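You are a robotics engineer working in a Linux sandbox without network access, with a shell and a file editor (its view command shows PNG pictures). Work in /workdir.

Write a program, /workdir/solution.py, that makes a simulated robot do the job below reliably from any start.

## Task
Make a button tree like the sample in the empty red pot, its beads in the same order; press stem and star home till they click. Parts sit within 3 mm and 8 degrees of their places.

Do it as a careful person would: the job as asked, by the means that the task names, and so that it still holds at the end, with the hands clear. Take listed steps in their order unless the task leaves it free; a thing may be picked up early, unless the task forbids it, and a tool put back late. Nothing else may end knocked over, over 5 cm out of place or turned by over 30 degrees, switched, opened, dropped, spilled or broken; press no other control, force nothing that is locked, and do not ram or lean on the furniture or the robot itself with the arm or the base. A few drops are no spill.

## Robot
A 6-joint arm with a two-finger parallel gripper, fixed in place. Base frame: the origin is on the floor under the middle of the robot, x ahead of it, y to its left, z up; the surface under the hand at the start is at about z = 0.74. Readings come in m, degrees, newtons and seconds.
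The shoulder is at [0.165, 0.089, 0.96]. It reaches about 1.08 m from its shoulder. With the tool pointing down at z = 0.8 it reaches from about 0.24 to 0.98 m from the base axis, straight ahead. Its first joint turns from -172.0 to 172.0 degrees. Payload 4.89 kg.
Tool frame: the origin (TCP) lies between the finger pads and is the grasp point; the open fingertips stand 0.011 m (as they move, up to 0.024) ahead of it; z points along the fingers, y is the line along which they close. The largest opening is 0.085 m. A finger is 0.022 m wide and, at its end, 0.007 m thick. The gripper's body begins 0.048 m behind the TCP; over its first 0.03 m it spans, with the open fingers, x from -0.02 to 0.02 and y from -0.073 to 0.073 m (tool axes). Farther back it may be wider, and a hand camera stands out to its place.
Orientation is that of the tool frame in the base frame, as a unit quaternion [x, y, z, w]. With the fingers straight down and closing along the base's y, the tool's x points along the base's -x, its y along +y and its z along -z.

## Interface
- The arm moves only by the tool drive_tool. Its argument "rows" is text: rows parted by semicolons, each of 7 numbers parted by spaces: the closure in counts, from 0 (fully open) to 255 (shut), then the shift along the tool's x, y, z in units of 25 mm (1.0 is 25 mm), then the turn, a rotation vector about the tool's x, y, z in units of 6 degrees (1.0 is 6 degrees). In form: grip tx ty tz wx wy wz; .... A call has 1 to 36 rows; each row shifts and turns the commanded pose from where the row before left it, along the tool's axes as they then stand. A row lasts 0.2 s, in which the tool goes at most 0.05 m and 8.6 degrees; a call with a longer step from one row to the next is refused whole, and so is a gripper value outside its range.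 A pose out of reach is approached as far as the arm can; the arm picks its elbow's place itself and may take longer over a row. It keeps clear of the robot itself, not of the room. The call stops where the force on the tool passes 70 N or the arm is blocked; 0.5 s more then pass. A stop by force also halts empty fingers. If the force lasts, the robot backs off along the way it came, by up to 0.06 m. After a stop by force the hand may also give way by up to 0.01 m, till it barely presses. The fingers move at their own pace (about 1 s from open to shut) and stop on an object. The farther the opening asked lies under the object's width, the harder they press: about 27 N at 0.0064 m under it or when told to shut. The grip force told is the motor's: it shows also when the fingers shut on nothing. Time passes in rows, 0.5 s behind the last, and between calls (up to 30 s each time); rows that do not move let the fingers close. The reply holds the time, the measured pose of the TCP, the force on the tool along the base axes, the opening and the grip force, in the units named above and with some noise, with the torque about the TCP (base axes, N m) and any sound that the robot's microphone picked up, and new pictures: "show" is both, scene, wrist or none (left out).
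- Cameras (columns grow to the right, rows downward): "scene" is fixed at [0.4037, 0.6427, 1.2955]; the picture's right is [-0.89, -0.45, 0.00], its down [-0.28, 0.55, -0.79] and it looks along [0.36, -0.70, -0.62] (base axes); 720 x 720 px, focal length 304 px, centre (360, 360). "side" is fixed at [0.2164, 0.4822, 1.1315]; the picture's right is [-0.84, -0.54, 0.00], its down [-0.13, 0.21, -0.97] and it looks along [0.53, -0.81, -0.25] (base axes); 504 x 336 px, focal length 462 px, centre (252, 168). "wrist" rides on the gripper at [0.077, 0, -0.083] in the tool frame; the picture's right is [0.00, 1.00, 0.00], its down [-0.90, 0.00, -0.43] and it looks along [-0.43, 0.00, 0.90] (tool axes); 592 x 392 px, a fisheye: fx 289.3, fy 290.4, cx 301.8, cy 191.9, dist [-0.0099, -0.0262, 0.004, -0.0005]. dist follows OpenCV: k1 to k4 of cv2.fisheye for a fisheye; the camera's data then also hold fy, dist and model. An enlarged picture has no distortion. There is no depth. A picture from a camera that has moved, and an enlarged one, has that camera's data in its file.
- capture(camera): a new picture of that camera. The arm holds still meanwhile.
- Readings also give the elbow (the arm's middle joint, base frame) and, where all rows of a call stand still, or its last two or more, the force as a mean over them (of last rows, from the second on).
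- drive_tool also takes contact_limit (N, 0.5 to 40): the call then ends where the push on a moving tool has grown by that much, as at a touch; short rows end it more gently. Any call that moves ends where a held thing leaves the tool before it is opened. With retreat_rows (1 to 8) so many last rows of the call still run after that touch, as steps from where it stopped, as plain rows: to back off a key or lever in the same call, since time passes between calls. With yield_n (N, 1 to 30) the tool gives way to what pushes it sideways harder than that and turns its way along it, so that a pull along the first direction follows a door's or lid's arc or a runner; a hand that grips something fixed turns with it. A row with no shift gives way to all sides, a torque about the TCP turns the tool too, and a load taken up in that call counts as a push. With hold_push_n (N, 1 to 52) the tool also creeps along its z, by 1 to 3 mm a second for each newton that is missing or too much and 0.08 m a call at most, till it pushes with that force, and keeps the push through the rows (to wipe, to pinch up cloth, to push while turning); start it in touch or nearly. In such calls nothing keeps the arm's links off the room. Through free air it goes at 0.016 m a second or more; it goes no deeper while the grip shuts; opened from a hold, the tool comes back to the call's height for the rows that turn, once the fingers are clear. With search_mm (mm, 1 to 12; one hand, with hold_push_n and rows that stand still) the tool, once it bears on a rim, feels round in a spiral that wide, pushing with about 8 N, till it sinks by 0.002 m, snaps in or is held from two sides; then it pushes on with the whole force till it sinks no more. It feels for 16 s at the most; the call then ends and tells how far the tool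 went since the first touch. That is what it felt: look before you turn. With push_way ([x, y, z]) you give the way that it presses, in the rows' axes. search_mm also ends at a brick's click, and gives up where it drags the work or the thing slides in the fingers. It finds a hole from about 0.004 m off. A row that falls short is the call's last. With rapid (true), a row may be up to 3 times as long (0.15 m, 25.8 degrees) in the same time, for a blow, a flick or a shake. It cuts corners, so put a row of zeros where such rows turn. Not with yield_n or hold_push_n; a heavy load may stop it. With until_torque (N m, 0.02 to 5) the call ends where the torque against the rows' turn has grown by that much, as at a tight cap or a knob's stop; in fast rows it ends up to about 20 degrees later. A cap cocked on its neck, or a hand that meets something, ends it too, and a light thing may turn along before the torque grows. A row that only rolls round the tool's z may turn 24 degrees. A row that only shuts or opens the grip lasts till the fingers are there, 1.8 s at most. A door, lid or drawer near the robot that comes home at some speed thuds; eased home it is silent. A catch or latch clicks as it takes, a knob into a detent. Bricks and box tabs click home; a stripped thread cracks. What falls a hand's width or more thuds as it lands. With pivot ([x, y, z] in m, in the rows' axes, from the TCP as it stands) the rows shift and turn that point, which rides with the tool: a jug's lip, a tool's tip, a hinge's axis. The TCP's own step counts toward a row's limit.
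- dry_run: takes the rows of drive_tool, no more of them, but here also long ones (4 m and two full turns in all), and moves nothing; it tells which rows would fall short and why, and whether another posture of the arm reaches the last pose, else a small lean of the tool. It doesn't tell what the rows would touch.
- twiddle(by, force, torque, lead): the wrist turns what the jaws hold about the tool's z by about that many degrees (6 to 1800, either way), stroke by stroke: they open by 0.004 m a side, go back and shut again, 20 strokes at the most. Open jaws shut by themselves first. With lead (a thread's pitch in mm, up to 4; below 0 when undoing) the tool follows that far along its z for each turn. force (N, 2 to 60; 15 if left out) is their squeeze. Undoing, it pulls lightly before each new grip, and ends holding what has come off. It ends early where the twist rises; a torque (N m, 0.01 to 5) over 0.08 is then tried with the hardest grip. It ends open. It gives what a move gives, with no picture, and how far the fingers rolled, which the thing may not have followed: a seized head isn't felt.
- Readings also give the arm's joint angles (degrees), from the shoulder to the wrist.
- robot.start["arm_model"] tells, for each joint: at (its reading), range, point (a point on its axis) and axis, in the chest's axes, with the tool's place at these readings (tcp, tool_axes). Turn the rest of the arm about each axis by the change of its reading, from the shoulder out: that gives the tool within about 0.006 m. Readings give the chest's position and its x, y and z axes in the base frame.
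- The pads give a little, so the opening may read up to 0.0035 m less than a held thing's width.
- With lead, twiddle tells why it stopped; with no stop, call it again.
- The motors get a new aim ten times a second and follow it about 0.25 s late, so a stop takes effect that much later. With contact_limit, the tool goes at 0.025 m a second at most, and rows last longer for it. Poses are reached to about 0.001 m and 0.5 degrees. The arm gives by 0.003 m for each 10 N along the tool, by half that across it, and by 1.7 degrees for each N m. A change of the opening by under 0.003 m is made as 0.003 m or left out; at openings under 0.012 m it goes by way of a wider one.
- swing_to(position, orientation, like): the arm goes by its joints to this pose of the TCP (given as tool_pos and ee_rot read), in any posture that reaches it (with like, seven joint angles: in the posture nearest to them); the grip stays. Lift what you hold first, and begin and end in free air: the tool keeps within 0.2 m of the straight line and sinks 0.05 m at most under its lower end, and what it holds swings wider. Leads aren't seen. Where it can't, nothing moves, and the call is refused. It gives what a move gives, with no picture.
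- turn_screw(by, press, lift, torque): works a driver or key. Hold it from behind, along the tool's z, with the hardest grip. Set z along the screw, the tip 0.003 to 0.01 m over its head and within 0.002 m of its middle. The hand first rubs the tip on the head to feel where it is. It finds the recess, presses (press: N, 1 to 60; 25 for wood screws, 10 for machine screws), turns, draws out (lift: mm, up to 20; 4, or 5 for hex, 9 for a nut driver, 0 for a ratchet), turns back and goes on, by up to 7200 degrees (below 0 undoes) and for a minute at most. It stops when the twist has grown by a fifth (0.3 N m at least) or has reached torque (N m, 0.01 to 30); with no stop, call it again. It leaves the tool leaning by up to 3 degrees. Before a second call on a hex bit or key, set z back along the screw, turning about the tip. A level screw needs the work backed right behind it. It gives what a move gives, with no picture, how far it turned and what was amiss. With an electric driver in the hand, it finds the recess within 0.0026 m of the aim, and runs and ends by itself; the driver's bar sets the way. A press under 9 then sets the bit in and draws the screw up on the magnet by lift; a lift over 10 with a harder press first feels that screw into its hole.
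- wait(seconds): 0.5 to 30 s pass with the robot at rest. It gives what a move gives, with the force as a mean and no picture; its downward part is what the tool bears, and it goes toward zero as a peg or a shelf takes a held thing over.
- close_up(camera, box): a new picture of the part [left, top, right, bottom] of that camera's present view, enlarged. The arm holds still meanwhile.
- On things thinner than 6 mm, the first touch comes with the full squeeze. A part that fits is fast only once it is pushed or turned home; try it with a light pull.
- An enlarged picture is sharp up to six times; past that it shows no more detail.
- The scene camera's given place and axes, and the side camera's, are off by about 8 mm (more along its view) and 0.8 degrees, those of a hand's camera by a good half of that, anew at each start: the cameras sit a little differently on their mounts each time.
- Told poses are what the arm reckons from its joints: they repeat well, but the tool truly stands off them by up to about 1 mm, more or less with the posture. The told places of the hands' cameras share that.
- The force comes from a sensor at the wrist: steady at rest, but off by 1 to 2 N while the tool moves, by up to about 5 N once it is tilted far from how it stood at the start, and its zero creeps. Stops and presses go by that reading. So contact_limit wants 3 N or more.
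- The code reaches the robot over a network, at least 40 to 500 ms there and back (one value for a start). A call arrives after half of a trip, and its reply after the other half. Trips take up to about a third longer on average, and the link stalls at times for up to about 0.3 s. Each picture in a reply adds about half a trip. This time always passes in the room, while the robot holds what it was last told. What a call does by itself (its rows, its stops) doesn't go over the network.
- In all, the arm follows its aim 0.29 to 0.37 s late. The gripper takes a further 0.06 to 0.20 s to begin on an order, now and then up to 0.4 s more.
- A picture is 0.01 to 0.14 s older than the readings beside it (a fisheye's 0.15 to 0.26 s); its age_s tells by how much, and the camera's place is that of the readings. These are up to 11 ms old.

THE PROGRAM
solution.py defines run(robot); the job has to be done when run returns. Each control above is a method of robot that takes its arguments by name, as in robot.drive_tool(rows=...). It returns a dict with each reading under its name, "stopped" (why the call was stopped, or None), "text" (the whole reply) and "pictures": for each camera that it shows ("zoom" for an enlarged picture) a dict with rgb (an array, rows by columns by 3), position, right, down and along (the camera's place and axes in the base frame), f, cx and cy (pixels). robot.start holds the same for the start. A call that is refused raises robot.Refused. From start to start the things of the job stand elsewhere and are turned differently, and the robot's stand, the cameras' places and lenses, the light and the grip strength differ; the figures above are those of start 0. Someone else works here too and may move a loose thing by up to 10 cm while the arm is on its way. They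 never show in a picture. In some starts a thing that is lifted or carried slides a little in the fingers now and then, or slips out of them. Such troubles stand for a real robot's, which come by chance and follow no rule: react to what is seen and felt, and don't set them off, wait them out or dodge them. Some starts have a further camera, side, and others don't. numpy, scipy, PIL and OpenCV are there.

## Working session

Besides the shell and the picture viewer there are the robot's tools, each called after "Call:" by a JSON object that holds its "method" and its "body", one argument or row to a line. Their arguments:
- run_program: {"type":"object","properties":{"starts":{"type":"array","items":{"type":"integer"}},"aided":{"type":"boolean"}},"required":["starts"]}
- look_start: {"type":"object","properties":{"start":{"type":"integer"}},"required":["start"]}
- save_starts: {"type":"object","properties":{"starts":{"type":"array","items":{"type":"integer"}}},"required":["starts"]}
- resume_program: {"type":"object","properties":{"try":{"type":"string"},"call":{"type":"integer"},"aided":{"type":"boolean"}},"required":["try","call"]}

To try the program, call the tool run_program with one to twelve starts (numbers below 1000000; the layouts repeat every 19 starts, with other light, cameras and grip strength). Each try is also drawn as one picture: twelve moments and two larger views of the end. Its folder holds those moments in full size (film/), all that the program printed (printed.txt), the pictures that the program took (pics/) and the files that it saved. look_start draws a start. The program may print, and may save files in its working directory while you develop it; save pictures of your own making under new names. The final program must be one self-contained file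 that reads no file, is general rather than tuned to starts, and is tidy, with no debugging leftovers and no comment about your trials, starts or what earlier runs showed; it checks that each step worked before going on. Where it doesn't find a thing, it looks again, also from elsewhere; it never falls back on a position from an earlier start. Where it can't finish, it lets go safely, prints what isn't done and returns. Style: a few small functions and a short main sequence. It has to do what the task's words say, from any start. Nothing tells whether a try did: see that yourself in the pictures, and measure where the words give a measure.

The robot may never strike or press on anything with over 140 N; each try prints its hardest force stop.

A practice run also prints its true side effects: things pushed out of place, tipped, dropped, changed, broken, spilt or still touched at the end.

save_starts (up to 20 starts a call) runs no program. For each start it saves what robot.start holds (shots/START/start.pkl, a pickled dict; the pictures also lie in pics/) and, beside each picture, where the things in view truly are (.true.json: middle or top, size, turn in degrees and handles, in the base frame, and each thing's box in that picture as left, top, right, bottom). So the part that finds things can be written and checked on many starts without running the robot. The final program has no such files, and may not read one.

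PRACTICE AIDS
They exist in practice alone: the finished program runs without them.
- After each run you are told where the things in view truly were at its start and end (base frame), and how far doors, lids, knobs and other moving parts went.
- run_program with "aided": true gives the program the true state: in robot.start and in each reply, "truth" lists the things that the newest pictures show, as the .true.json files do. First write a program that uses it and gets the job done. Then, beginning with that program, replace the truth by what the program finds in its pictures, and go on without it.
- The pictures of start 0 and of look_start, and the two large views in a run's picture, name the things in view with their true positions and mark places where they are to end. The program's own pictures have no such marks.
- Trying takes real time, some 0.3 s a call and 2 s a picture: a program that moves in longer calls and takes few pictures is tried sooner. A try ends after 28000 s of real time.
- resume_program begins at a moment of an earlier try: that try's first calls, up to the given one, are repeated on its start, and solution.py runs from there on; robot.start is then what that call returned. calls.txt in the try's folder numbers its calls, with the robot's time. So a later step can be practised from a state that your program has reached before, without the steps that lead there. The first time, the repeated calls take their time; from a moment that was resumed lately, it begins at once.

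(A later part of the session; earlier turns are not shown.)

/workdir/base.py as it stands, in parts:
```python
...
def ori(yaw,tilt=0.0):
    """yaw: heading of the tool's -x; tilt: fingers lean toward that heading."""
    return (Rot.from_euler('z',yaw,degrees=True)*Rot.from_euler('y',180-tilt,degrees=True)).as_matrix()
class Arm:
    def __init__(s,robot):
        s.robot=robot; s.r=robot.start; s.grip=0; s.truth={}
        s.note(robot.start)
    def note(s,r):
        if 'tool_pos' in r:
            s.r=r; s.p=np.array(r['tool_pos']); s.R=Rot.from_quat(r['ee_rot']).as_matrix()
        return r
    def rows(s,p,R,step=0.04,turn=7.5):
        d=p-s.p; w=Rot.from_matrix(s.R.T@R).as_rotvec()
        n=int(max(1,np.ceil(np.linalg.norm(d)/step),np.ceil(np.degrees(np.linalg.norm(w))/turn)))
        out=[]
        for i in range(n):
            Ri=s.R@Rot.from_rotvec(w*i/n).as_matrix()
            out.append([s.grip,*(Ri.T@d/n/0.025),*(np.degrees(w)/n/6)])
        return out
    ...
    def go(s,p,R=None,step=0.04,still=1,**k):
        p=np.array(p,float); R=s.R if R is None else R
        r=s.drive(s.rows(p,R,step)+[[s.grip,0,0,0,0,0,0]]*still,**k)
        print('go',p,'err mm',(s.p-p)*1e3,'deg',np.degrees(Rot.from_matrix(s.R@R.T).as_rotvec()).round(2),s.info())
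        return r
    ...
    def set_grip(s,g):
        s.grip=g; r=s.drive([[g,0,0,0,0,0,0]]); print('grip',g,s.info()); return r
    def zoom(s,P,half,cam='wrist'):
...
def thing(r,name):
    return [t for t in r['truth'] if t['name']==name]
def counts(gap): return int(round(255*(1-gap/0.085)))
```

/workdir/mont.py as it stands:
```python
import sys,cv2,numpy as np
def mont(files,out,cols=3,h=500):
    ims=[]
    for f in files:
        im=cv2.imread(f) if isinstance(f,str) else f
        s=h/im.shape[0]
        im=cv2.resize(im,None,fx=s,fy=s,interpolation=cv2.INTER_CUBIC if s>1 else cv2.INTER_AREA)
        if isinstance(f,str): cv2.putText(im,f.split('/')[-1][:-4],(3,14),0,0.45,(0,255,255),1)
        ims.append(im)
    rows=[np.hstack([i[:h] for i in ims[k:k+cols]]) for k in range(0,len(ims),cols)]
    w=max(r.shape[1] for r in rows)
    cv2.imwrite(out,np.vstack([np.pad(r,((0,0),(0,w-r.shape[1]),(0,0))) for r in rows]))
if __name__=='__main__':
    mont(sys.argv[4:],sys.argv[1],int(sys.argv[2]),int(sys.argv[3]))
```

```bash
cd /workdir; d=$(ls -d runs/* | tail -1); cat $d/printed.txt; ls $d/pics/*.png
```

```text
grip 40 t1.2 F[0.3, -0.1, 0.2] T[0.02, 0.05, 0.0] gap 0.0725 gf 0.0 {'mean force': [-0.02, 0.02, -0.02]}
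grip 80 t2.6 F[-0.2, 0.0, -0.3] T[0.0, -0.04, 0.0] gap 0.0583 gf 0.0 {'mean force': [0.01, 0.01, 0.01]}
grip 120 t4.1 F[0.1, 0.2, 0.0] T[-0.03, 0.02, 0.0] gap 0.0451 gf 0.0 {'mean force': [0.01, 0.0, -0.04]}
grip 160 t5.7 F[-0.2, 0.0, 0.1] T[-0.01, -0.03, 0.01] gap 0.0324 gf 0.0 {'mean force': [0.04, 0.0, -0.01]}
grip 200 t7.0 F[0.4, -0.1, 0.0] T[0.03, 0.06, 0.0] gap 0.0184 gf 0.0 {'mean force': [0.0, 0.0, -0.02]}
grip 230 t8.4 F[0.2, -0.1, 0.1] T[0.02, 0.04, 0.0] gap 0.0084 gf 0.0 {'mean force': [0.03, -0.04, -0.01]}
grip 255 t9.7 F[-0.1, 0.0, 0.2] T[0.01, 0.0, 0.01] gap 0.0000 gf 22.2 {'mean force': [0.03, -0.06, 0.02]}
grip 0 t12.1 F[0.1, 0.1, -0.1] T[-0.03, 0.01, 0.01] gap 0.0852 gf 0.0 {'mean force': [-0.02, -0.04, 0.03]}
go [ 0.721 -0.377  0.99 ] err mm [ 0.8  0.6 -0.3] deg [-0.2   0.17 -0.05] t14.4 F[-0.6, 0.1, 0.2] T[-0.03, -0.09, 0.02] gap 0.0852 gf 0.0 {}
grip 150 t16.7 F[-0.7, 0.0, 0.5] T[-0.02, -0.09, 0.03] gap 0.0348 gf 0.0 {'mean force': [-0.78, 0.3, 0.07]}
go [ 0.721 -0.377  0.915] err mm [-0.1  0.   0.4] deg [0.17 0.2  0.06] t18.3 F[-0.2, -0.9, 0.4] T[0.13, -0.04, 0.0] gap 0.0348 gf 0.0 {}
grip 255 t20.6 F[0.1, -0.6, 0.2] T[0.1, 0.02, 0.01] gap 0.0079 gf 26.9 {'mean force': [-0.13, -0.56, 0.39]}
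go [ 0.721 -0.377  1.   ] err mm [-0.5 -0.3 -0.2] deg [ 0.28 -0.3   0.06] t24.0 F[0.0, -0.1, -0.2] T[0.01, -0.02, -0.01] gap 0.0079 gf 27.3 {}
go [ 0.458 -0.27   1.   ] err mm [ 0.3  0.8 -0.5] deg [-0.08  0.14 -0.27] t28.2 F[-0.2, 0.0, 0.1] T[0.02, -0.03, 0.02] gap 0.0079 gf 27.1 {}
go [ 0.458 -0.27   0.961] err mm [ 0.  -0.4  0.3] deg [-0.2   0.17  0.2 ] t29.7 F[0.0, -0.5, -0.1] T[0.07, -0.01, 0.03] gap 0.0079 gf 26.0 {}
go [ 0.458 -0.27   0.957] err mm [-0.3 -0.2  0.1] deg [ 0.14 -0.39 -0.27] t32.1 F[0.3, -0.4, 0.6] T[0.09, 0.03, 0.02] gap 0.0079 gf 27.2 {'mean force': [0.25, -0.6, 0.64]}
go [ 0.458 -0.27   0.955] err mm [0.7 0.3 0.2] deg [-0.22  0.05  0.2 ] t33.7 F[0.0, -0.9, 0.2] T[0.13, 0.02, 0.01] gap 0.0079 gf 26.5 {'mean force': [-0.16, -0.68, 0.06]}
go [ 0.458 -0.27   0.953] err mm [-0.2 -0.3  0.3] deg [ 0.19  0.31 -0.05] t35.2 F[-0.3, 0.0, -0.6] T[0.01, -0.02, 0.01] gap 0.0079 gf 27.1 {'mean force': [-0.03, -0.1, -0.12]}
go [ 0.458 -0.27   0.951] err mm [-0.4 -0.3 -0.4] deg [ 0.03 -0.36 -0.05] t36.8 F[-0.2, 0.1, 0.7] T[0.04, 0.09, 0.02] gap 0.0079 gf 27.0 {'mean force': [-0.32, 0.23, 0.53]}
go [ 0.458 -0.27   0.949] err mm [ 0.6  0.2 -0.2] deg [-0.25 -0.06 -0.16] t38.3 F[-0.6, -0.2, 0.7] T[0.09, -0.1, 0.02] gap 0.0079 gf 26.2 {'mean force': [-0.36, -0.15, 0.71]}
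go [ 0.458 -0.27   0.947] err mm [-0.1  0.3  0.5] deg [0.28 0.17 0.42] t39.9 F[-0.3, -0.7, 0.5] T[0.05, -0.13, 0.01] gap 0.0079 gf 26.7 {'mean force': [-0.26, -0.67, 0.24]}
go [ 0.458 -0.27   0.945] err mm [0.1 0.  0.2] deg [ 0.17  0.2  -0.05] t41.4 F[-0.2, -0.7, 3.4] T[0.12, 0.01, 0.01] gap 0.0079 gf 27.0 {'mean force': [-0.24, -0.71, 3.0]}
go [ 0.458 -0.27   0.943] err mm [-0.3  0.3 -0.3] deg [-0.11  0.03 -0.05] t42.9 F[-0.6, 0.0, 0.9] T[0.11, 0.03, 0.02] gap 0.0079 gf 26.6 {'mean force': [-0.24, -0.1, 1.46]}
go [ 0.458 -0.27   0.941] err mm [-0.1  0.4 -0.3] deg [-0.22  0.05 -0.05] t44.5 F[-0.1, 0.8, 1.5] T[-0.06, -0.01, 0.03] gap 0.0079 gf 26.9 {'mean force': [-0.26, 0.19, 1.39]}
go [ 0.458 -0.27   0.939] err mm [-0.2 -0.5  0.6] deg [ 0.06 -0.25 -0.05] t46.0 F[-0.8, -0.7, 1.2] T[0.03, 0.03, 0.0] gap 0.0079 gf 26.8 {'mean force': [-0.53, -0.37, 1.41]}
go [ 0.458 -0.27   0.937] err mm [-0.1 -0.4  1.3] deg [ 0.06 -0.25 -0.05] t47.6 F[-0.6, -0.1, 4.5] T[0.05, 0.09, 0.01] gap 0.0079 gf 26.6 {'mean force': [-0.66, 0.18, 4.42]}
go [ 0.458 -0.27   0.935] err mm [ 0.9  0.2 -0.3] deg [0.03 0.11 0.06] t49.1 F[-0.1, -0.8, 3.9] T[-0.01, -0.01, 0.03] gap 0.0079 gf 26.4 {'mean force': [-0.06, -0.63, 5.72]}
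go [ 0.458 -0.27   0.933] err mm [-0.2  0.6  0. ] deg [0.03 0.11 0.06] t50.6 F[-0.3, -0.1, 4.0] T[0.03, -0.01, 0.01] gap 0.0079 gf 26.6 {'mean force': [-0.3, -0.45, 4.21]}
go [ 0.458 -0.27   0.931] err mm [-0.7 -0.3  0. ] deg [ 0.11 -0.03  0.06] t52.2 F[0.1, 0.7, 4.3] T[0.0, -0.07, 0.03] gap 0.0079 gf 26.9 {'mean force': [-0.32, 0.55, 4.31], 'heard': 'snap'}
go [ 0.458 -0.27   0.929] err mm [0.  0.3 1.7] deg [0.03 0.11 0.06] t53.7 F[-0.4, 0.2, 7.6] T[0.03, 0.09, 0.05] gap 0.0079 gf 26.5 {'mean force': [-0.54, -0.04, 7.13]}
go [ 0.458 -0.27   0.927] err mm [ 1.  -1.5  3.3] deg [-0.05 -0.22 -0.05] t55.3 F[0.3, 0.6, 15.9] T[0.04, 0.07, 0.02] gap 0.0079 gf 26.4 {'mean force': [-0.02, 0.64, 15.67]}
go [ 0.458 -0.27   0.925] err mm [0.1 0.1 0.4] deg [-0.17 -0.2  -0.05] t56.8 F[0.2, -0.3, 16.3] T[0.1, 0.03, 0.01] gap 0.0079 gf 27.3 {'mean force': [0.24, -0.06, 15.64]}
go [ 0.458 -0.27   0.923] err mm [0.4 0.  0. ] deg [-0.17 -0.2  -0.05] t58.4 F[-0.2, -0.1, 16.6] T[0.02, -0.04, 0.02] gap 0.0079 gf 27.0 {'mean force': [-0.19, -0.14, 16.2]}
go [ 0.458 -0.27   0.921] err mm [0.  0.6 0.1] deg [0.05 0.22 0.06] t59.9 F[-0.6, -0.5, 16.9] T[0.08, -0.06, 0.02] gap 0.0079 gf 26.9 {'mean force': [-0.42, -0.21, 17.15]}
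go [ 0.458 -0.27   0.919] err mm [-0.6 -0.2  1.3] deg [ 0.14  0.08 -0.05] t61.5 F[0.1, 0.7, 20.5] T[0.04, -0.04, 0.0] gap 0.0079 gf 26.5 {'mean force': [0.02, 0.53, 20.42]}
go [ 0.458 -0.27   0.917] err mm [-0.1 -0.1 -2.2] deg [ 0.08 -0.14 -0.05] t63.0 F[0.0, -0.1, 15.2] T[0.09, 0.03, 0.02] gap 0.0076 gf 27.0 {'mean force': [-0.02, -0.1, 15.12]}
go [ 0.458 -0.27   0.915] err mm [-0.1 -0.1 -0.2] deg [ 0.08 -0.14 -0.05] t64.5 F[0.0, 0.0, 15.0] T[0.07, 0.01, 0.0] gap 0.0076 gf 26.6 {'mean force': [-0.05, -0.05, 15.2]}
go [ 0.458 -0.27   0.913] err mm [ 0.8 -0.1  2. ] deg [ 0.05  0.22 -0.05] t66.1 F[0.1, -0.1, 19.4] T[0.14, -0.06, 0.0] gap 0.0076 gf 26.8 {'mean force': [0.15, -0.06, 19.08]}
go [ 0.458 -0.27   0.911] err mm [-0.6  0.3 -2. ] deg [-0.03 -0.11 -0.05] t67.6 F[0.0, 0.6, 14.3] T[0.08, -0.08, 0.03] gap 0.0076 gf 26.6 {'mean force': [0.0, 0.32, 14.46]}
time_s: 67.6
tool_pos: [0.4574, -0.2697, 0.909]
ee_rot: [0.239, 0.971, 0.0, 0.001]
wrist_force: [0.0, 0.6, 14.3]
mean force: [0.0, 0.32, 14.46]
wrist_torque: [0.08, -0.08, 0.03]
finger_gap: 0.0076
grip_force: 26.6
joint angles: [-50.4, 6.0, 0.0, 120.2, 126.4, 90.0, -22.7]
elbow: [0.0941, -0.0301, 1.3829]
joints allow a turn about the tool's z of: [190.0, -150.0]
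chest position: [-0.0, 0.0001, 0.96]
chest axes: [[1.0, 0.0, 0.0002], [0.0, 1.0, -0.0001], [-0.0002, 0.0001, 1.0]]
grip 100 t70.7 F[-0.3, 0.1, 0.3] T[-0.01, -0.03, 0.02] gap 0.0520 gf 0.1 {'mean force': [-0.35, 0.01, 0.21]}
go [ 0.458 -0.27   1.   ] err mm [ 0.7  0.3 -6.1] deg [-0.03  0.36  0.06] t72.4 F[-0.6, 0.0, -0.2] T[0.01, -0.06, 0.02] gap 0.0520 gf 0.0 {}
runs/004_start0/pics/000_scene.png
runs/004_start0/pics/000_side.png
runs/004_start0/pics/000_wrist.png
runs/004_start0/pics/011_wrist.png
runs/004_start0/pics/012_zoom.png
runs/004_start0/pics/014_wrist.png
runs/004_start0/pics/016_zoom.png
runs/004_start0/pics/018_zoom.png
runs/004_start0/pics/019_wrist.png
runs/004_start0/pics/021_zoom.png
runs/004_start0/pics/022_zoom.png
runs/004_start0/pics/023_zoom.png
runs/004_start0/pics/024_wrist.png
runs/004_start0/pics/027_zoom.png
runs/004_start0/pics/028_zoom.png
runs/004_start0/pics/059_zoom.png
runs/004_start0/pics/060_zoom.png
runs/004_start0/pics/062_scene.png
runs/004_start0/pics/062_wrist.png
runs/004_start0/pics/063_zoom.png
```

```bash
cd /workdir; d=runs/004_start0/pics; python3 mont.py v/a.png 4 450 $d/012_zoom.png $d/016_zoom.png $d/018_zoom.png $d/021_zoom.png $d/027_zoom.png $d/059_zoom.png $d/060_zoom.png $d/063_zoom.png;  python3 mont.py v/b.png 3 392 $d/011_wrist.png $d/014_wrist.png $d/024_wrist.png $d/022_zoom.png $d/023_zoom.png $d/028_zoom.png
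```

```text
(no output)
```

View /workdir/v/a.png

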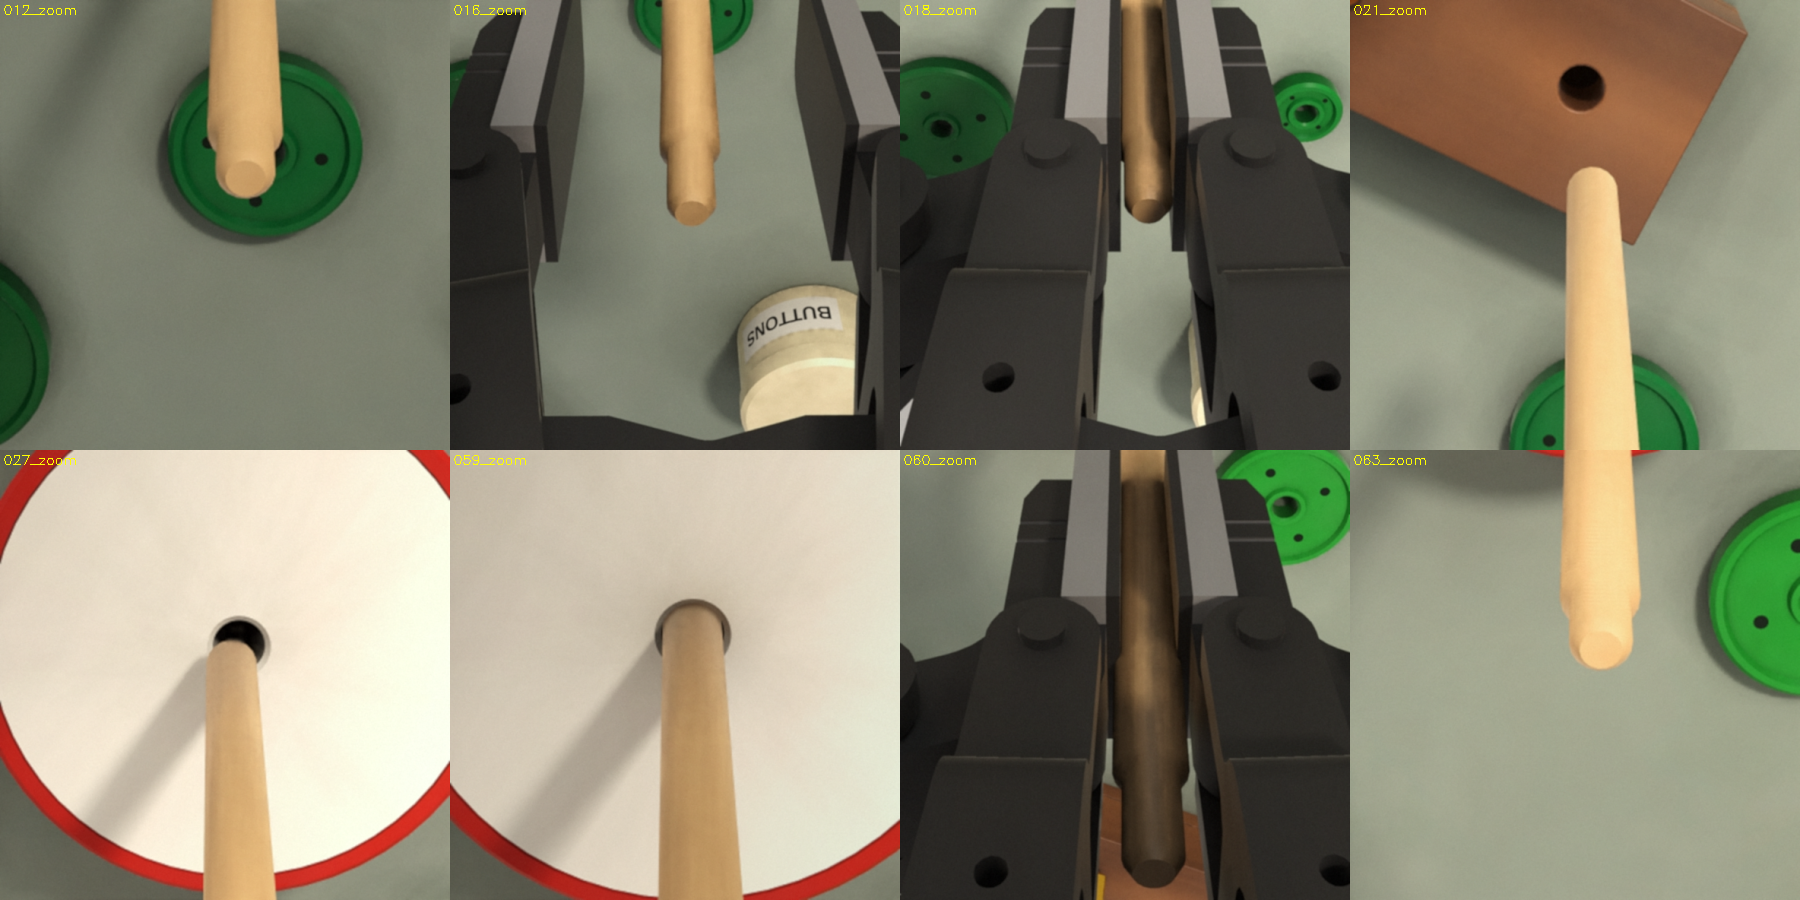

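View /workdir/v/b.png

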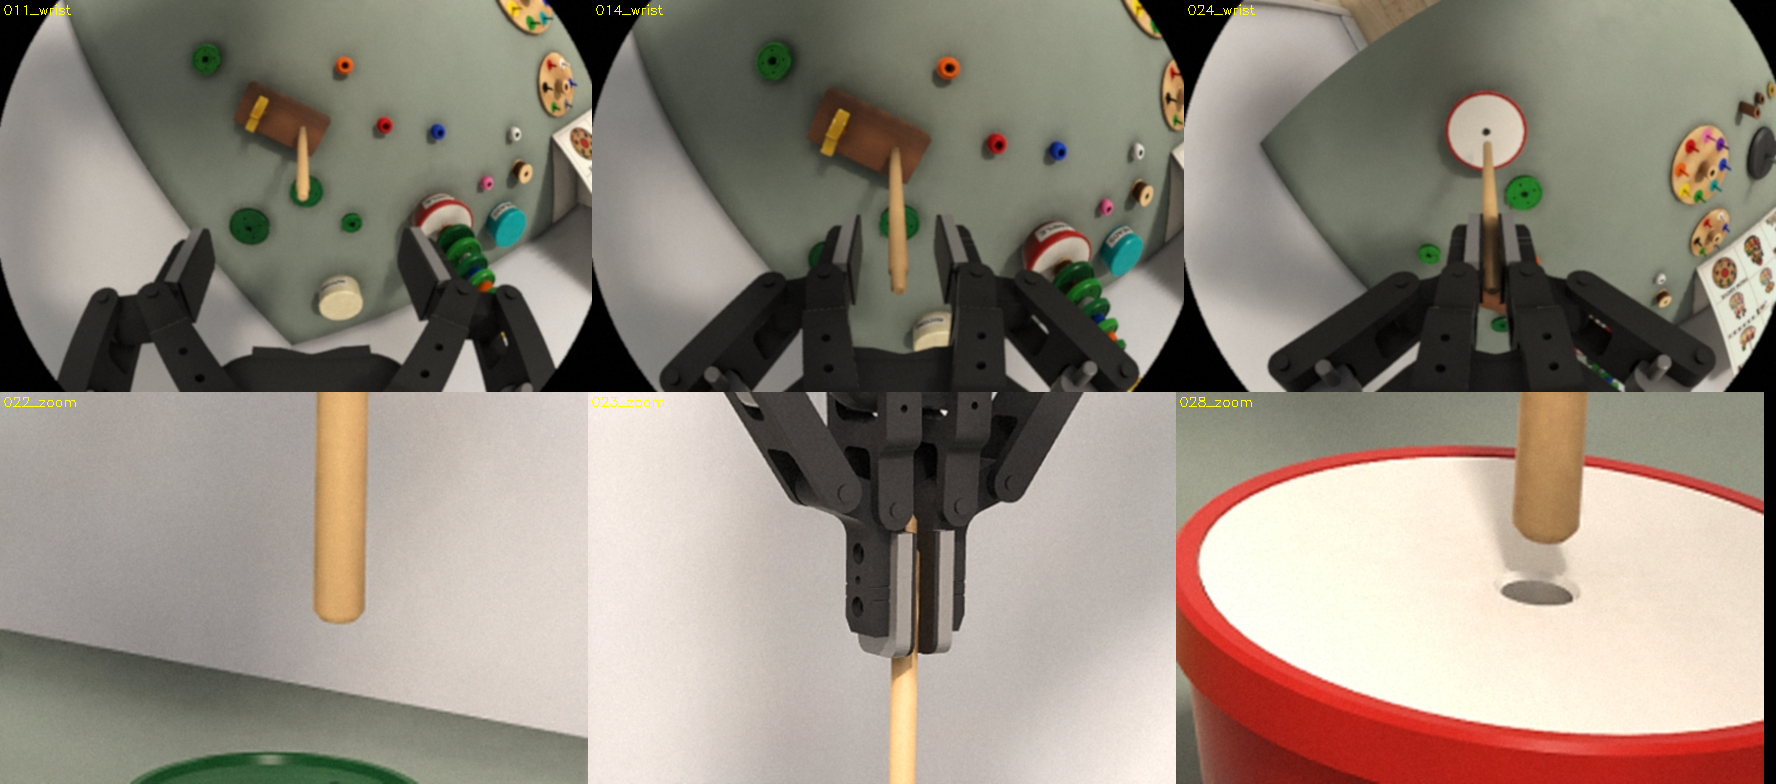

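```bash
cd /workdir; python3 - <<'E'
s=open('base.py').read()
s=s.replace("""        s.note(robot.start)
""","""        s.note(robot.start); s.cp,s.cR=s.p,s.R
""")
s=s.replace("""        d=p-s.p; w=Rot.from_matrix(s.R.T@R).as_rotvec()""","""        d=p-s.cp; w=Rot.from_matrix(s.cR.T@R).as_rotvec()""").replace("Ri=s.R@Rot","Ri=s.cR@Rot")
s=s.replace("R=s.R if R is None else R","R=s.cR if R is None else R")
s=s.replace("""        print('go',p""","""        s.cp,s.cR=(s.p,s.R) if r['stopped'] else (p,R)
        print('go',p""")
s=s.replace("""        if 'tool_pos' in r:""","""        if 'truth' in r: s.truth=r['truth']
        if 'tool_pos' in r:""")
open('base.py','w').write(s)
E
cat > e2.py <<'E'
def tipz(w): return 0.011+np.sqrt(0.0575**2-(0.037-(0.085-w)/2)**2)-0.044
def near(a,name,p):
    c=[t for t in a.truth if t['name']==name]
    if not c: return None
    return min(c,key=lambda t:np.linalg.norm(np.array(t['centre'])-p))
def report(a,name,P):
    t=near(a,name,P)
    print('   TRUTH',name,None if t is None else (t['centre'],t['tilt'],t['yaw'],'in tool mm',(a.R.T@(np.array(t['centre'])-a.p)*1e3).round(1)))
    return t
def bearing(p): return np.degrees(np.arctan2(p[1],p[0]-0.06))
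def run(robot):
    a=Arm(robot)
    a.go([0.5,-0.15,1.12],ori(0),show='both'); T=a.r
    print(robot.dry_run(rows='0 -24 0 0 0 0 0'))
    pot=np.array(thing(T,'empty tree pot')[0]['centre']); stem=np.array(thing(T,'tree stem')[0]['centre'])
    R=ori(bearing(stem)); a.grip=150
    a.go([stem[0],stem[1],0.99],R,show='wrist'); stem=np.array(report(a,'tree stem',stem)['centre'])
    a.go([stem[0],stem[1],0.915],R); a.set_grip(255)
    a.go([stem[0],stem[1],1.0],R,step=0.015,show='wrist'); report(a,'tree stem',a.p)
    R=ori(bearing(pot))
    a.go([pot[0],pot[1],1.0],R,show='wrist'); t=report(a,'tree stem',a.p); pot=np.array(report(a,'empty tree pot',pot)['centre'])
    off=a.p-np.array(t['centre'])
    a.go([pot[0]+off[0],pot[1]+off[1],0.79+0.093+off[2]],R)
    a.go(a.cp-[0,0,0.034],R,step=0.003,contact_limit=12,show='wrist'); report(a,'tree stem',a.p)
    a.set_grip(150); a.go([pot[0],pot[1],1.02],R,show='wrist'); report(a,'tree stem',a.p)
    names=['trunk reel']
    for n in ['largest','large','medium','small','smallest']: names+=[n+' tree button','barrel bead']
    beads=thing(T,'barrel bead'); top=0.786
    for name in names:
        t=beads.pop() if name=='barrel bead' else thing(T,name)[0]
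        P=np.array(t['centre']); D,_,H=t['size']
        print('=====',name,P)
        r=np.hypot(P[0]-0.06,P[1]); tilt=max(0,(r-0.905)/0.0042)
        R=ori(bearing(P),tilt); a.grip=counts(D+0.02)
        a.go([*(P-R[:,2]*0.0)[:2],1.02],R,show='wrist'); P=np.array(report(a,name,P)['centre'])
        tip=np.array([P[0],P[1],0.7415+0.011*np.sin(np.radians(tilt))+max(0,H-0.016)])
        G=tip-R[:,2]*tipz(D)
        a.go(G+[0,0,0.05],R); a.zoom(P,D*0.7)
        a.go(G,R,step=0.015); a.set_grip(255); a.zoom(P,D*0.7)
        a.go([G[0],G[1],1.02],R,show='wrist'); report(a,name,a.p); a.zoom(a.p+R[:,2]*0.018,D*0.7)
        R=ori(bearing(pot),tilt)
        a.go([pot[0],pot[1],1.02],R,show='wrist'); t=report(a,name,a.p); st=report(a,'tree stem',pot)
        if a.r['finger_gap']<D-0.005: print('LOST'); continue
        pot[:2]=st['centre'][:2]
        off=a.p-np.array(t['centre'])
        a.go(np.array([pot[0],pot[1],0.948+0.004+H/2])+off,R); a.zoom(a.p+R[:,2]*0.018,D*0.7)
        zb=max(top+0.001,0.948-0.06)
        a.go(np.array([pot[0],pot[1],zb+H/2])+off,R,step=0.005,contact_limit=4); a.zoom(a.p+R[:,2]*0.0,0.035)
        a.set_grip(counts(D+0.012)); a.go([a.p[0],a.p[1],1.02],R,show='wrist'); report(a,name,a.p)
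        top+=H
    t=near(a,'tree star',pot) or thing(T,'tree star')[0]; P=np.array(t['centre']); R=ori(t['yaw']+(90 if abs(t['yaw']+90-bearing(P))<45 else 0)*0); a.grip=150
    a.go([P[0],P[1],1.02],R,show='wrist'); a.zoom(P,0.035)
    a.go([P[0],P[1],0.86],R); a.zoom(P,0.035)
    a.go([P[0],P[1],0.807],R); a.zoom(P,0.035); a.set_grip(255)
    a.go([P[0],P[1],1.02],R,show='wrist'); a.zoom(a.p+R[:,2]*0.018,0.035); report(a,'tree star',a.p)
    a.go([pot[0],pot[1],1.02],R,show='wrist'); t=report(a,'tree star',a.p); a.zoom(a.p+R[:,2]*0.018,0.035,'side')
    off=a.p-np.array(t['centre'])
    a.go(np.array([pot[0],pot[1],0.948+0.003+0.0205])+off,R); a.zoom(a.p+R[:,2]*0.03,0.035)
    for i in range(20):
        r=a.go(a.cp-[0,0,0.001],R,still=2)
        if r['mean force'][2]>13: break
    a.zoom(a.p+R[:,2]*0.018,0.035,'side')
    a.set_grip(150); a.go([a.p[0],a.p[1],1.06],R,show='both'); report(a,'tree star',a.p)
    a.zoom([pot[0],pot[1],0.87],0.13,'side')
E
cat base.py e2.py > solution.py
```

```text
(no output)
```

Call:
{"method": "run_program", "body": {
  "starts": [4],
  "aided": true
}}

```text
start 4: the program ran to its end; ended at 283 s after 207 calls; force stops 0; side effects: none; picture: runs/005_start4/film.png
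truly, at the start (base frame, m): empty tree pot middle [0.634, -0.036, 0.763], turned -30.0 degrees; trunk reel middle [0.795, -0.175, 0.753], turned 132.0 degrees; largest tree button middle [0.4, -0.123, 0.745], turned -119.0 degrees; barrel bead middle [0.64, 0.054, 0.748], turned 76.0 degrees; large tree button middle [0.493, 0.045, 0.745], turned 34.0 degrees; barrel bead middle [0.693, -0.128, 0.748], turned 80.0 degrees; medium tree button middle [0.772, -0.006, 0.745], turned 94.0 degrees; barrel bead middle [0.51, -0.044, 0.748], turned 152.0 degrees; small tree button middle [0.726, -0.189, 0.744], turned -58.0 degrees; barrel bead middle [0.832, 0.022, 0.748], turned 22.0 degrees; smallest tree button middle [0.888, -0.352, 0.744], turned 24.0 degrees; barrel bead middle [0.846, 0.096, 0.748], turned -7.0 degrees; tree stem middle [0.732, -0.26, 0.839], turned -78.0 degrees; tree star middle [0.681, -0.27, 0.786], turned -78.0 degrees; large turntable middle [0.61, 0.218, 0.757], turned -65.0 degrees
truly, at the end (base frame, m): empty tree pot middle [0.634, -0.036, 0.763], turned -30.0 degrees; trunk reel middle [0.635, -0.037, 0.799], turned 134.0 degrees; largest tree button middle [0.634, -0.037, 0.816], turned -100.0 degrees; barrel bead middle [0.636, -0.038, 0.919], turned 67.0 degrees; large tree button middle [0.635, -0.038, 0.841], turned 22.0 degrees; barrel bead middle [0.635, -0.038, 0.903], turned 86.0 degrees; medium tree button middle [0.635, -0.038, 0.866], turned 90.0 degrees; barrel bead middle [0.635, -0.038, 0.878], turned 157.0 degrees; small tree button middle [0.635, -0.038, 0.891], turned -45.0 degrees; barrel bead middle [0.635, -0.038, 0.853], turned 14.0 degrees; smallest tree button middle [0.888, -0.352, 0.744], turned 24.0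 degrees; barrel bead middle [0.635, -0.037, 0.829], turned -26.0 degrees; tree stem middle [0.635, -0.037, 0.855], turned -60.0 degrees; tree star middle [0.636, -0.038, 0.958], turned -78.0 degrees; stem holder middle [0.706, -0.265, 0.757], turned -78.0 degrees; large turntable middle [0.61, 0.218, 0.757], turned -65.0 degrees
r mm [-0.4 -0.5  1.2] deg [ 0.18 -0.14 -0.23] t269.6 F[-0.6, 0.5, 2.9] T[-0.01, -0.07, -0.03] gap 0.0100 gf 39.2 {'mean force': [-0.73, 0.46, 2.73], 'hardest press of base, trunk or arm so far': '52 N', 'stops so far': 4}
go [ 0.6354 -0.0386  0.9781] err mm [-0.4 -0.5  2. ] deg [ 0.18 -0.14 -0.23] t270.9 F[-0.9, 0.5, 4.8] T[0.0, -0.06, -0.03] gap 0.0100 gf 38.8 {'mean force': [-0.89, 0.5, 4.53], 'hardest press of base, trunk or arm so far': '52 N', 'stops so far': 4}
go [ 0.6354 -0.0386  0.9771] err mm [-0.1 -0.4  2.8] deg [ 0.18 -0.14 -0.23] t272.2 F[-0.9, 0.6, 6.6] T[0.01, -0.05, -0.03] gap 0.0100 gf 38.8 {'mean force': [-0.95, 0.53, 6.72], 'hardest press of base, trunk or arm so far': '52 N', 'stops so far': 4}
go [ 0.6354 -0.0386  0.9761] err mm [ 0.1 -0.5  3.5] deg [ 0.2  -0.31 -0.23] t273.5 F[-0.9, 0.3, 8.9] T[0.01, -0.09, -0.03] gap 0.0100 gf 38.3 {'mean force': [-0.83, 0.45, 8.84], 'hardest press of base, trunk or arm so far': '52 N', 'stops so far': 4}
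go [ 0.6354 -0.0386  0.9751] err mm [ 0.5 -0.7  4.2] deg [ 0.12 -0.39 -0.23] t274.9 F[-1.0, 0.4, 11.1] T[-0.02, -0.13, -0.03] gap 0.0100 gf 38.9 {'mean force': [-1.0, 0.36, 11.12], 'hardest press of base, trunk or arm so far': '52 N', 'stops so far': 4}
go [ 0.6354 -0.0386  0.9741] err mm [ 0.5 -0.7  5.2] deg [ 0.12 -0.39 -0.23] t276.2 F[-1.1, 0.4, 11.0] T[-0.02, -0.15, -0.03] gap 0.0100 gf 39.2 {'mean force': [-1.0, 0.37, 11.11], 'hardest press of base, trunk or arm so far': '52 N', 'stops so far': 4}
go [ 0.6354 -0.0386  0.9731] err mm [ 0.4 -0.5  5.5] deg [ 0.27 -0.22 -0.23] t277.5 F[-1.0, 0.6, 12.8] T[0.11, 0.03, 0.0] gap 0.0100 gf 39.1 {'mean force': [-0.98, 0.62, 12.78], 'heard': 'snap', 'hardest press of base, trunk or arm so far': '52 N', 'stops so far': 4}
go [ 0.6354 -0.0386  0.9721] err mm [ 0.1 -0.6  6.4] deg [ 0.28 -0.38 -0.23] t278.8 F[-0.9, 0.5, 16.0] T[0.13, 0.0, -0.02] gap 0.0100 gf 38.7 {'mean force': [-0.66, 0.6, 15.96], 'hardest press of base, trunk or arm so far': '52 N', 'stops so far': 4}
grip 150 t281.4 F[-0.2, 0.3, -0.1] T[-0.04, -0.03, -0.01] gap 0.0352 gf 0.0 {'mean force': [-0.3, 0.35, 0.02], 'hardest press of base, trunk or arm so far': '52 N', 'stops so far': 4}
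go [ 0.6353 -0.0388  1.06  ] err mm [ 0.4 -1.  -0.5] deg [-0.09  0.07 -0.23] t282.9 F[-0.7, 0.2, 0.0] T[-0.02, -0.11, 0.0] gap 0.0352 gf 0.1 {'hardest press of base, trunk or arm so far': '52 N', 'stops so far': 4}
   TRUTH tree star ([0.636, -0.038, 0.958], 1, -78.0, 'in tool mm', array([  1.8,   0.8, 101.5]))
```

```bash
cd /workdir; d=$(ls -d runs/* | tail -1); cut -c1-220 $d/printed.txt | sed 's/ T\[[^]]*\]//' | head -75
```

```text
go [ 0.5  -0.15  1.12] err mm [-0.1  0.   0.4] deg [0.11 0.   0.  ] t1.7 F[0.2, 0.6, -0.2] gap 0.0852 gf 0.0 {}
{'stopped': None, 'text': 'would fall short: row 1 (row 1: joint 3 at its end (1 is at the shoulder); short by 0.231 m and 0.0 degrees; no clear posture reaches the last pose from here)', 'would fall short': 'row 1 (row 
go [ 0.732 -0.26   0.99 ] err mm [ 0.3 -0.5  0.2] deg [ 0.23 -0.04  0.29] t4.5 F[-0.6, 0.5, -0.4] gap 0.0352 gf 0.0 {}
   TRUTH tree stem ([0.732, -0.26, 0.839], 0, -78.0, 'in tool mm', array([  0.3,  -0.2, 151.2]))
go [ 0.732 -0.26   0.915] err mm [-0.3  0.   0.6] deg [ 0.2  -0.15  0.29] t5.9 F[-0.4, 0.0, 0.6] gap 0.0352 gf 0.1 {}
grip 255 t7.7 F[-0.4, -0.6, 0.2] gap 0.0081 gf 38.6 {'mean force': [-0.38, -0.28, 0.32]}
go [ 0.732 -0.26   1.   ] err mm [-0.2 -0.1  0.4] deg [ 0.2  -0.15 -0.28] t9.8 F[-0.4, 0.8, 0.3] gap 0.0081 gf 38.6 {}
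   TRUTH tree stem ([0.732, -0.26, 0.924], 0, -78.0, 'in tool mm', array([-0.1, -0.2, 76.4]))
go [ 0.634 -0.036  1.   ] err mm [ 0.1 -0.2  0.2] deg [0.01 0.23 0.04] t12.2 F[0.1, -1.0, 0.2] gap 0.0081 gf 38.8 {}
   TRUTH tree stem ([0.634, -0.036, 0.924], 0, -60.0, 'in tool mm', array([-0.2,  0.2, 76.2]))
   TRUTH empty tree pot ([0.634, -0.036, 0.763], 0, -30.0, 'in tool mm', array([ -0.8,   0.2, 237.2]))
go [ 0.6341 -0.0362  0.9592] err mm [ 0.3 -0.2  0.5] deg [-0.11  0.23  0.04] t13.6 F[-0.7, 0.1, -0.2] gap 0.0081 gf 38.5 {}
go [ 0.6341 -0.0362  0.9252] err mm [0.9 0.1 6.1] deg [-0.11  0.12  0.04] t17.0 F[0.3, 0.3, 1.6] gap 0.0081 gf 38.9 {'stopped': "stopped in row 13: the force on the tool changed by as much as was as
   TRUTH tree stem ([0.635, -0.036, 0.855], 0, -60.0, 'in tool mm', array([-0.1,  0.3, 76.3]))
grip 150 t18.4 F[-0.2, 0.3, 0.6] gap 0.0356 gf 0.0 {'mean force': [-0.03, 0.31, 0.86]}
go [ 0.634 -0.036  1.02 ] err mm [0.2 0.  0.3] deg [-0.11  0.    0.15] t19.9 F[-0.4, 0.0, -0.2] gap 0.0352 gf 0.1 {}
   TRUTH tree stem ([0.635, -0.036, 0.855], 0, -60.0, 'in tool mm', array([ -0.8,   0.4, 165.3]))
===== trunk reel [ 0.795 -0.175  0.753]
go [ 0.795 -0.175  1.02 ] err mm [-0.2  0.3 -0.6] deg [0.14 0.21 0.18] t22.1 F[-0.4, 0.3, 0.3] gap 0.0504 gf 0.2 {}
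   TRUTH trunk reel ([0.795, -0.175, 0.753], 0, 132.0, 'in tool mm', array([ -1.4,  -0.7, 266.4]))
go [ 0.795  -0.175   0.8252] err mm [ 0.3     0.2    -0.0098] deg [0.13 0.1  0.18] t24.1 F[-0.8, -0.1, 0.3] gap 0.0504 gf 0.1 {}
go [ 0.795  -0.175   0.7752] err mm [ 0.1     0.4    -0.2098] deg [0.13 0.1  0.18] t26.1 F[-0.5, 0.2, 1.0] gap 0.0504 gf 0.1 {}
grip 255 t27.6 F[-0.4, 0.1, 1.5] gap 0.0300 gf 39.0 {'mean force': [-0.62, 0.08, 1.32]}
go [ 0.795 -0.175  1.02 ] err mm [-0.4  0.6  0. ] deg [0.14 0.21 0.18] t30.1 F[-0.5, 0.3, -0.2] gap 0.0300 gf 38.5 {}
   TRUTH trunk reel ([0.795, -0.175, 0.998], 0, 132.0, 'in tool mm', array([-0.6, -0.5, 22. ]))
go [ 0.634 -0.036  1.02 ] err mm [ 0.1 -0.1  0. ] deg [0.   0.   0.04] t32.6 F[-0.2, -0.2, 0.0] gap 0.0300 gf 38.6 {}
   TRUTH trunk reel ([0.634, -0.036, 0.998], 0, 142.0, 'in tool mm', array([ 0.1,  0.1, 22. ]))
   TRUTH tree stem ([0.635, -0.036, 0.855], 0, -60.0, 'in tool mm', array([ -0.9,   0.2, 165. ]))
go [ 0.6351 -0.0361  0.987 ] err mm [-0.4  0.6  0.2] deg [0.   0.   0.04] t33.8 F[-0.7, -0.1, 0.3] gap 0.0300 gf 39.3 {}
go [ 0.6351 -0.0361  0.923 ] err mm [0. 0. 0.] deg [0.   0.   0.04] t37.5 F[-1.2, 0.4, 0.3] gap 0.0300 gf 39.0 {}
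grip 129 t39.1 F[-1.2, 0.1, 0.4] gap 0.0416 gf 0.0 {'mean force': [-1.17, 0.35, 0.4], 'heard': 'thud'}
go [ 0.6351 -0.0361  1.02  ] err mm [-0.1  0.   0.5] deg [0.   0.   0.04] t40.6 F[-0.5, -0.1, -0.2] gap 0.0416 gf 0.1 {}
   TRUTH trunk reel ([0.635, -0.036, 0.799], 0, 134.0, 'in tool mm', array([  0. ,   0.1, 221.5]))
===== largest tree button [ 0.4   -0.123  0.745]
go [ 0.4   -0.123  1.02 ] err mm [-0.1 -0.2 -0.7] deg [-0.04 -0.23  0.19] t43.0 F[-0.3, 0.2, 0.4] gap 0.0788 gf 0.1 {}
   TRUTH largest tree button ([0.4, -0.123, 0.745], 0, -119.0, 'in tool mm', array([  1.1,   0. , 274.3]))
go [ 0.4   -0.123  0.811] err mm [ 0.1    -0.4     0.0214] deg [-0.02 -0.11  0.19] t45.2 F[-1.0, 0.0, 0.5] gap 0.0788 gf 0.0 {}
go [ 0.4   -0.123  0.761] err mm [-0.2    -0.1     0.2214] deg [-0.02 -0.11  0.19] t47.1 F[-0.8, 0.1, 0.5] gap 0.0788 gf 0.0 {}
grip 255 t49.2 F[-0.9, 0.1, 0.9] gap 0.0576 gf 38.2 {'mean force': [-0.86, 0.04, 0.72]}
go [ 0.4   -0.123  1.02 ] err mm [-0.5  0.1 -0.2] deg [-0.02 -0.11  0.19] t51.8 F[-0.5, -0.1, -0.8] gap 0.0576 gf 38.0 {}
   TRUTH largest tree button ([0.4, -0.123, 1.003], 0, -119.0, 'in tool mm', array([-0.5,  0.1, 16.8]))
go [ 0.635 -0.036  1.02 ] err mm [-0.1  0.3  0.2] deg [ 0.22 -0.24  0.15] t54.4 F[-0.8, 0.2, -0.5] gap 0.0576 gf 38.1 {}
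   TRUTH largest tree button ([0.635, -0.036, 1.003], 0, -103.0, 'in tool mm', array([-0.1, -0.4, 17.2]))
   TRUTH tree stem ([0.635, -0.036, 0.855], 0, -60.0, 'in tool mm', array([  0.5,  -1. , 165.2]))
go [ 0.6349 -0.0357  0.9737] err mm [-0.3 -0.4  0.1] deg [ 0.11 -0.12  0.15] t55.8 F[-0.9, -0.4, -0.1] gap 0.0576 gf 37.6 {}
go [ 0.6349 -0.0357  0.9097] err mm [-0.1 -0.1  0.5] deg [ 0.11 -0.12  0.15] t59.6 F[-0.2, 0.1, 0.5] gap 0.0576 gf 38.0 {}
grip 45 t61.1 F[-0.1, 0.2, 0.7] gap 0.0705 gf 0.0 {'mean force': [-0.31, 0.26, 0.76]}
go [ 0.6348 -0.0358  1.02  ] err mm [-0.3  0.1  0.9] deg [ 0.11 -0.12  0.15] t62.6 F[-1.1, 0.0, 0.0] gap 0.0705 gf 0.0 {}
   TRUTH largest tree button ([0.635, -0.037, 0.816], 0, -100.0, 'in tool mm', array([ -0.2,  -1.7, 204.9]))
===== barrel bead [0.846 0.096 0.748]
go [0.846 0.096 1.02 ] err mm [-0.6  0.4  0.7] deg [0.11 0.01 0.15] t65.0 F[-0.4, 0.0, 0.7] gap 0.0396 gf 0.0 {}
   TRUTH barrel bead ([0.846, 0.096, 0.748], 0, -7.0, 'in tool mm', array([ -0.5,  -1. , 272.7]))
go [0.846  0.096  0.8159] err mm [0.     0.1    0.9393] deg [0.23 0.01 0.15] t67.2 F[-0.5, 0.4, 0.1] gap 0.0396 gf 0.1 {}
go [0.846  0.096  0.7659] err mm [0.1    0.1    0.5393] deg [0.23 0.01 0.15] t69.2 F[0.0, 0.6, 0.8] gap 0.0396 gf 0.0 {}
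grip 255 t70.7 F[0.0, 0.7, 1.0] gap 0.0192 gf 38.9 {'mean force': [0.09, 0.7, 0.89]}
go [0.846 0.096 1.02 ] err mm [-0.5  0.4  0.8] deg [0.23 0.01 0.15] t73.2 F[-1.0, -0.2, 0.3] gap 0.0192 gf 38.3 {}
   TRUTH barrel bead ([0.846, 0.096, 1.002], 0, -7.0, 'in tool mm', array([-0.4, -0.5, 18.8]))
go [ 0.635 -0.036  1.02 ] err mm [-0.3  0.2  0.4] deg [-0.35 -0.1   0.26] t75.9 F[-0.3, 0.1, 0.2] gap 0.0192 gf 39.0 {}
   TRUTH barrel bead ([0.635, -0.036, 1.002], 0, -17.0, 'in tool mm', array([-0.3, -0.1, 18.4]))
   TRUTH tree stem ([0.635, -0.036, 0.855], 0, -60.0, 'in tool mm', array([  0. ,   0.8, 165.4]))
go [ 0.6347 -0.0358  0.9784] err mm [-0.3 -0.4  0.4] deg [-0.23 -0.11  0.26] t77.3 F[-0.1, -0.2, 0.5] gap 0.0192 gf 38.8 {}
go [ 0.6347 -0.0358  0.9144] err mm [-0.3 -0.3  1.2] deg [-0.23 -0.11  0.26] t81.0 F[0.0, 0.6, -0.1] gap 0.0192 gf 38.3 {}
grip 162 t82.4 F[-0.1, 0.7, 0.0] gap 0.0308 gf 0.1 {'mean force': [-0.17, 0.58, 0.08]}
go [ 0.6344 -0.0361  1.02  ] err mm [-0.4  0.3  1.3] deg [-0.24 -0.22  0.26] t83.9 F[-0.4, 0.1, -0.2] gap 0.0308 gf 0.0 {}
   TRUTH barrel bead ([0.635, -0.036, 0.829], 0, -25.0, 'in tool mm', array([ -0.2,   0.6, 192.3]))
===== large tree button [0.493 0.045 0.745]
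go [0.493 0.045 1.02 ] err mm [-0.7 -0.5  1. ] deg [ 0.13 -0.34 -0.09] t85.9 F[-0.6, 0.1, 0.1] gap 0.0709 gf 0.0 {}
   TRUTH large tree button ([0.493, 0.045, 0.745], 0, 34.0, 'in tool mm', array([  0.9,  -0. , 276. ]))
go [0.493  0.045  0.8126] err mm [-0.5    -0.2     1.0075] deg [ 0.13 -0.34 -0.09] t88.1 F[-0.1, 0.0, 0.0] gap 0.0709 gf 0.0 {}
go [0.493  0.045  0.7626] err mm [-0.4    -0.1     0.5075] deg [ 0.13 -0.34 -0.09] t90.0 F[-0.7, 0.0, -0.1] gap 0.0709 gf 0.0 {}
grip 255 t91.6 F[-0.2, -0.2, 0.0] gap 0.0501 gf 37.4 {'mean force': [-0.45, -0.14, 0.05]}
go [0.493 0.045 1.02 ] err mm [-0.6 -0.3  1.1] deg [-0.    0.   -0.09] t94.1 F[-1.0, 0.4, 0.7] gap 0.0501 gf 37.0 {}
   TRUTH large tree button ([0.492, 0.044, 1.002], 0, 34.0, 'in tool mm', array([ 0.5, -0.7, 19.1]))
go [ 0.635 -0.036  1.02 ] err mm [ 0.  -0.4  1.2] deg [ 0.23 -0.01  0.15] t96.3 F[0.1, 0.3, 0.1] gap 0.0501 gf 37.3 {}
   TRUTH large tree button ([0.635, -0.036, 1.002], 0, 25.0, 'in tool mm', array([ 0. ,  0.3, 19.2]))
```

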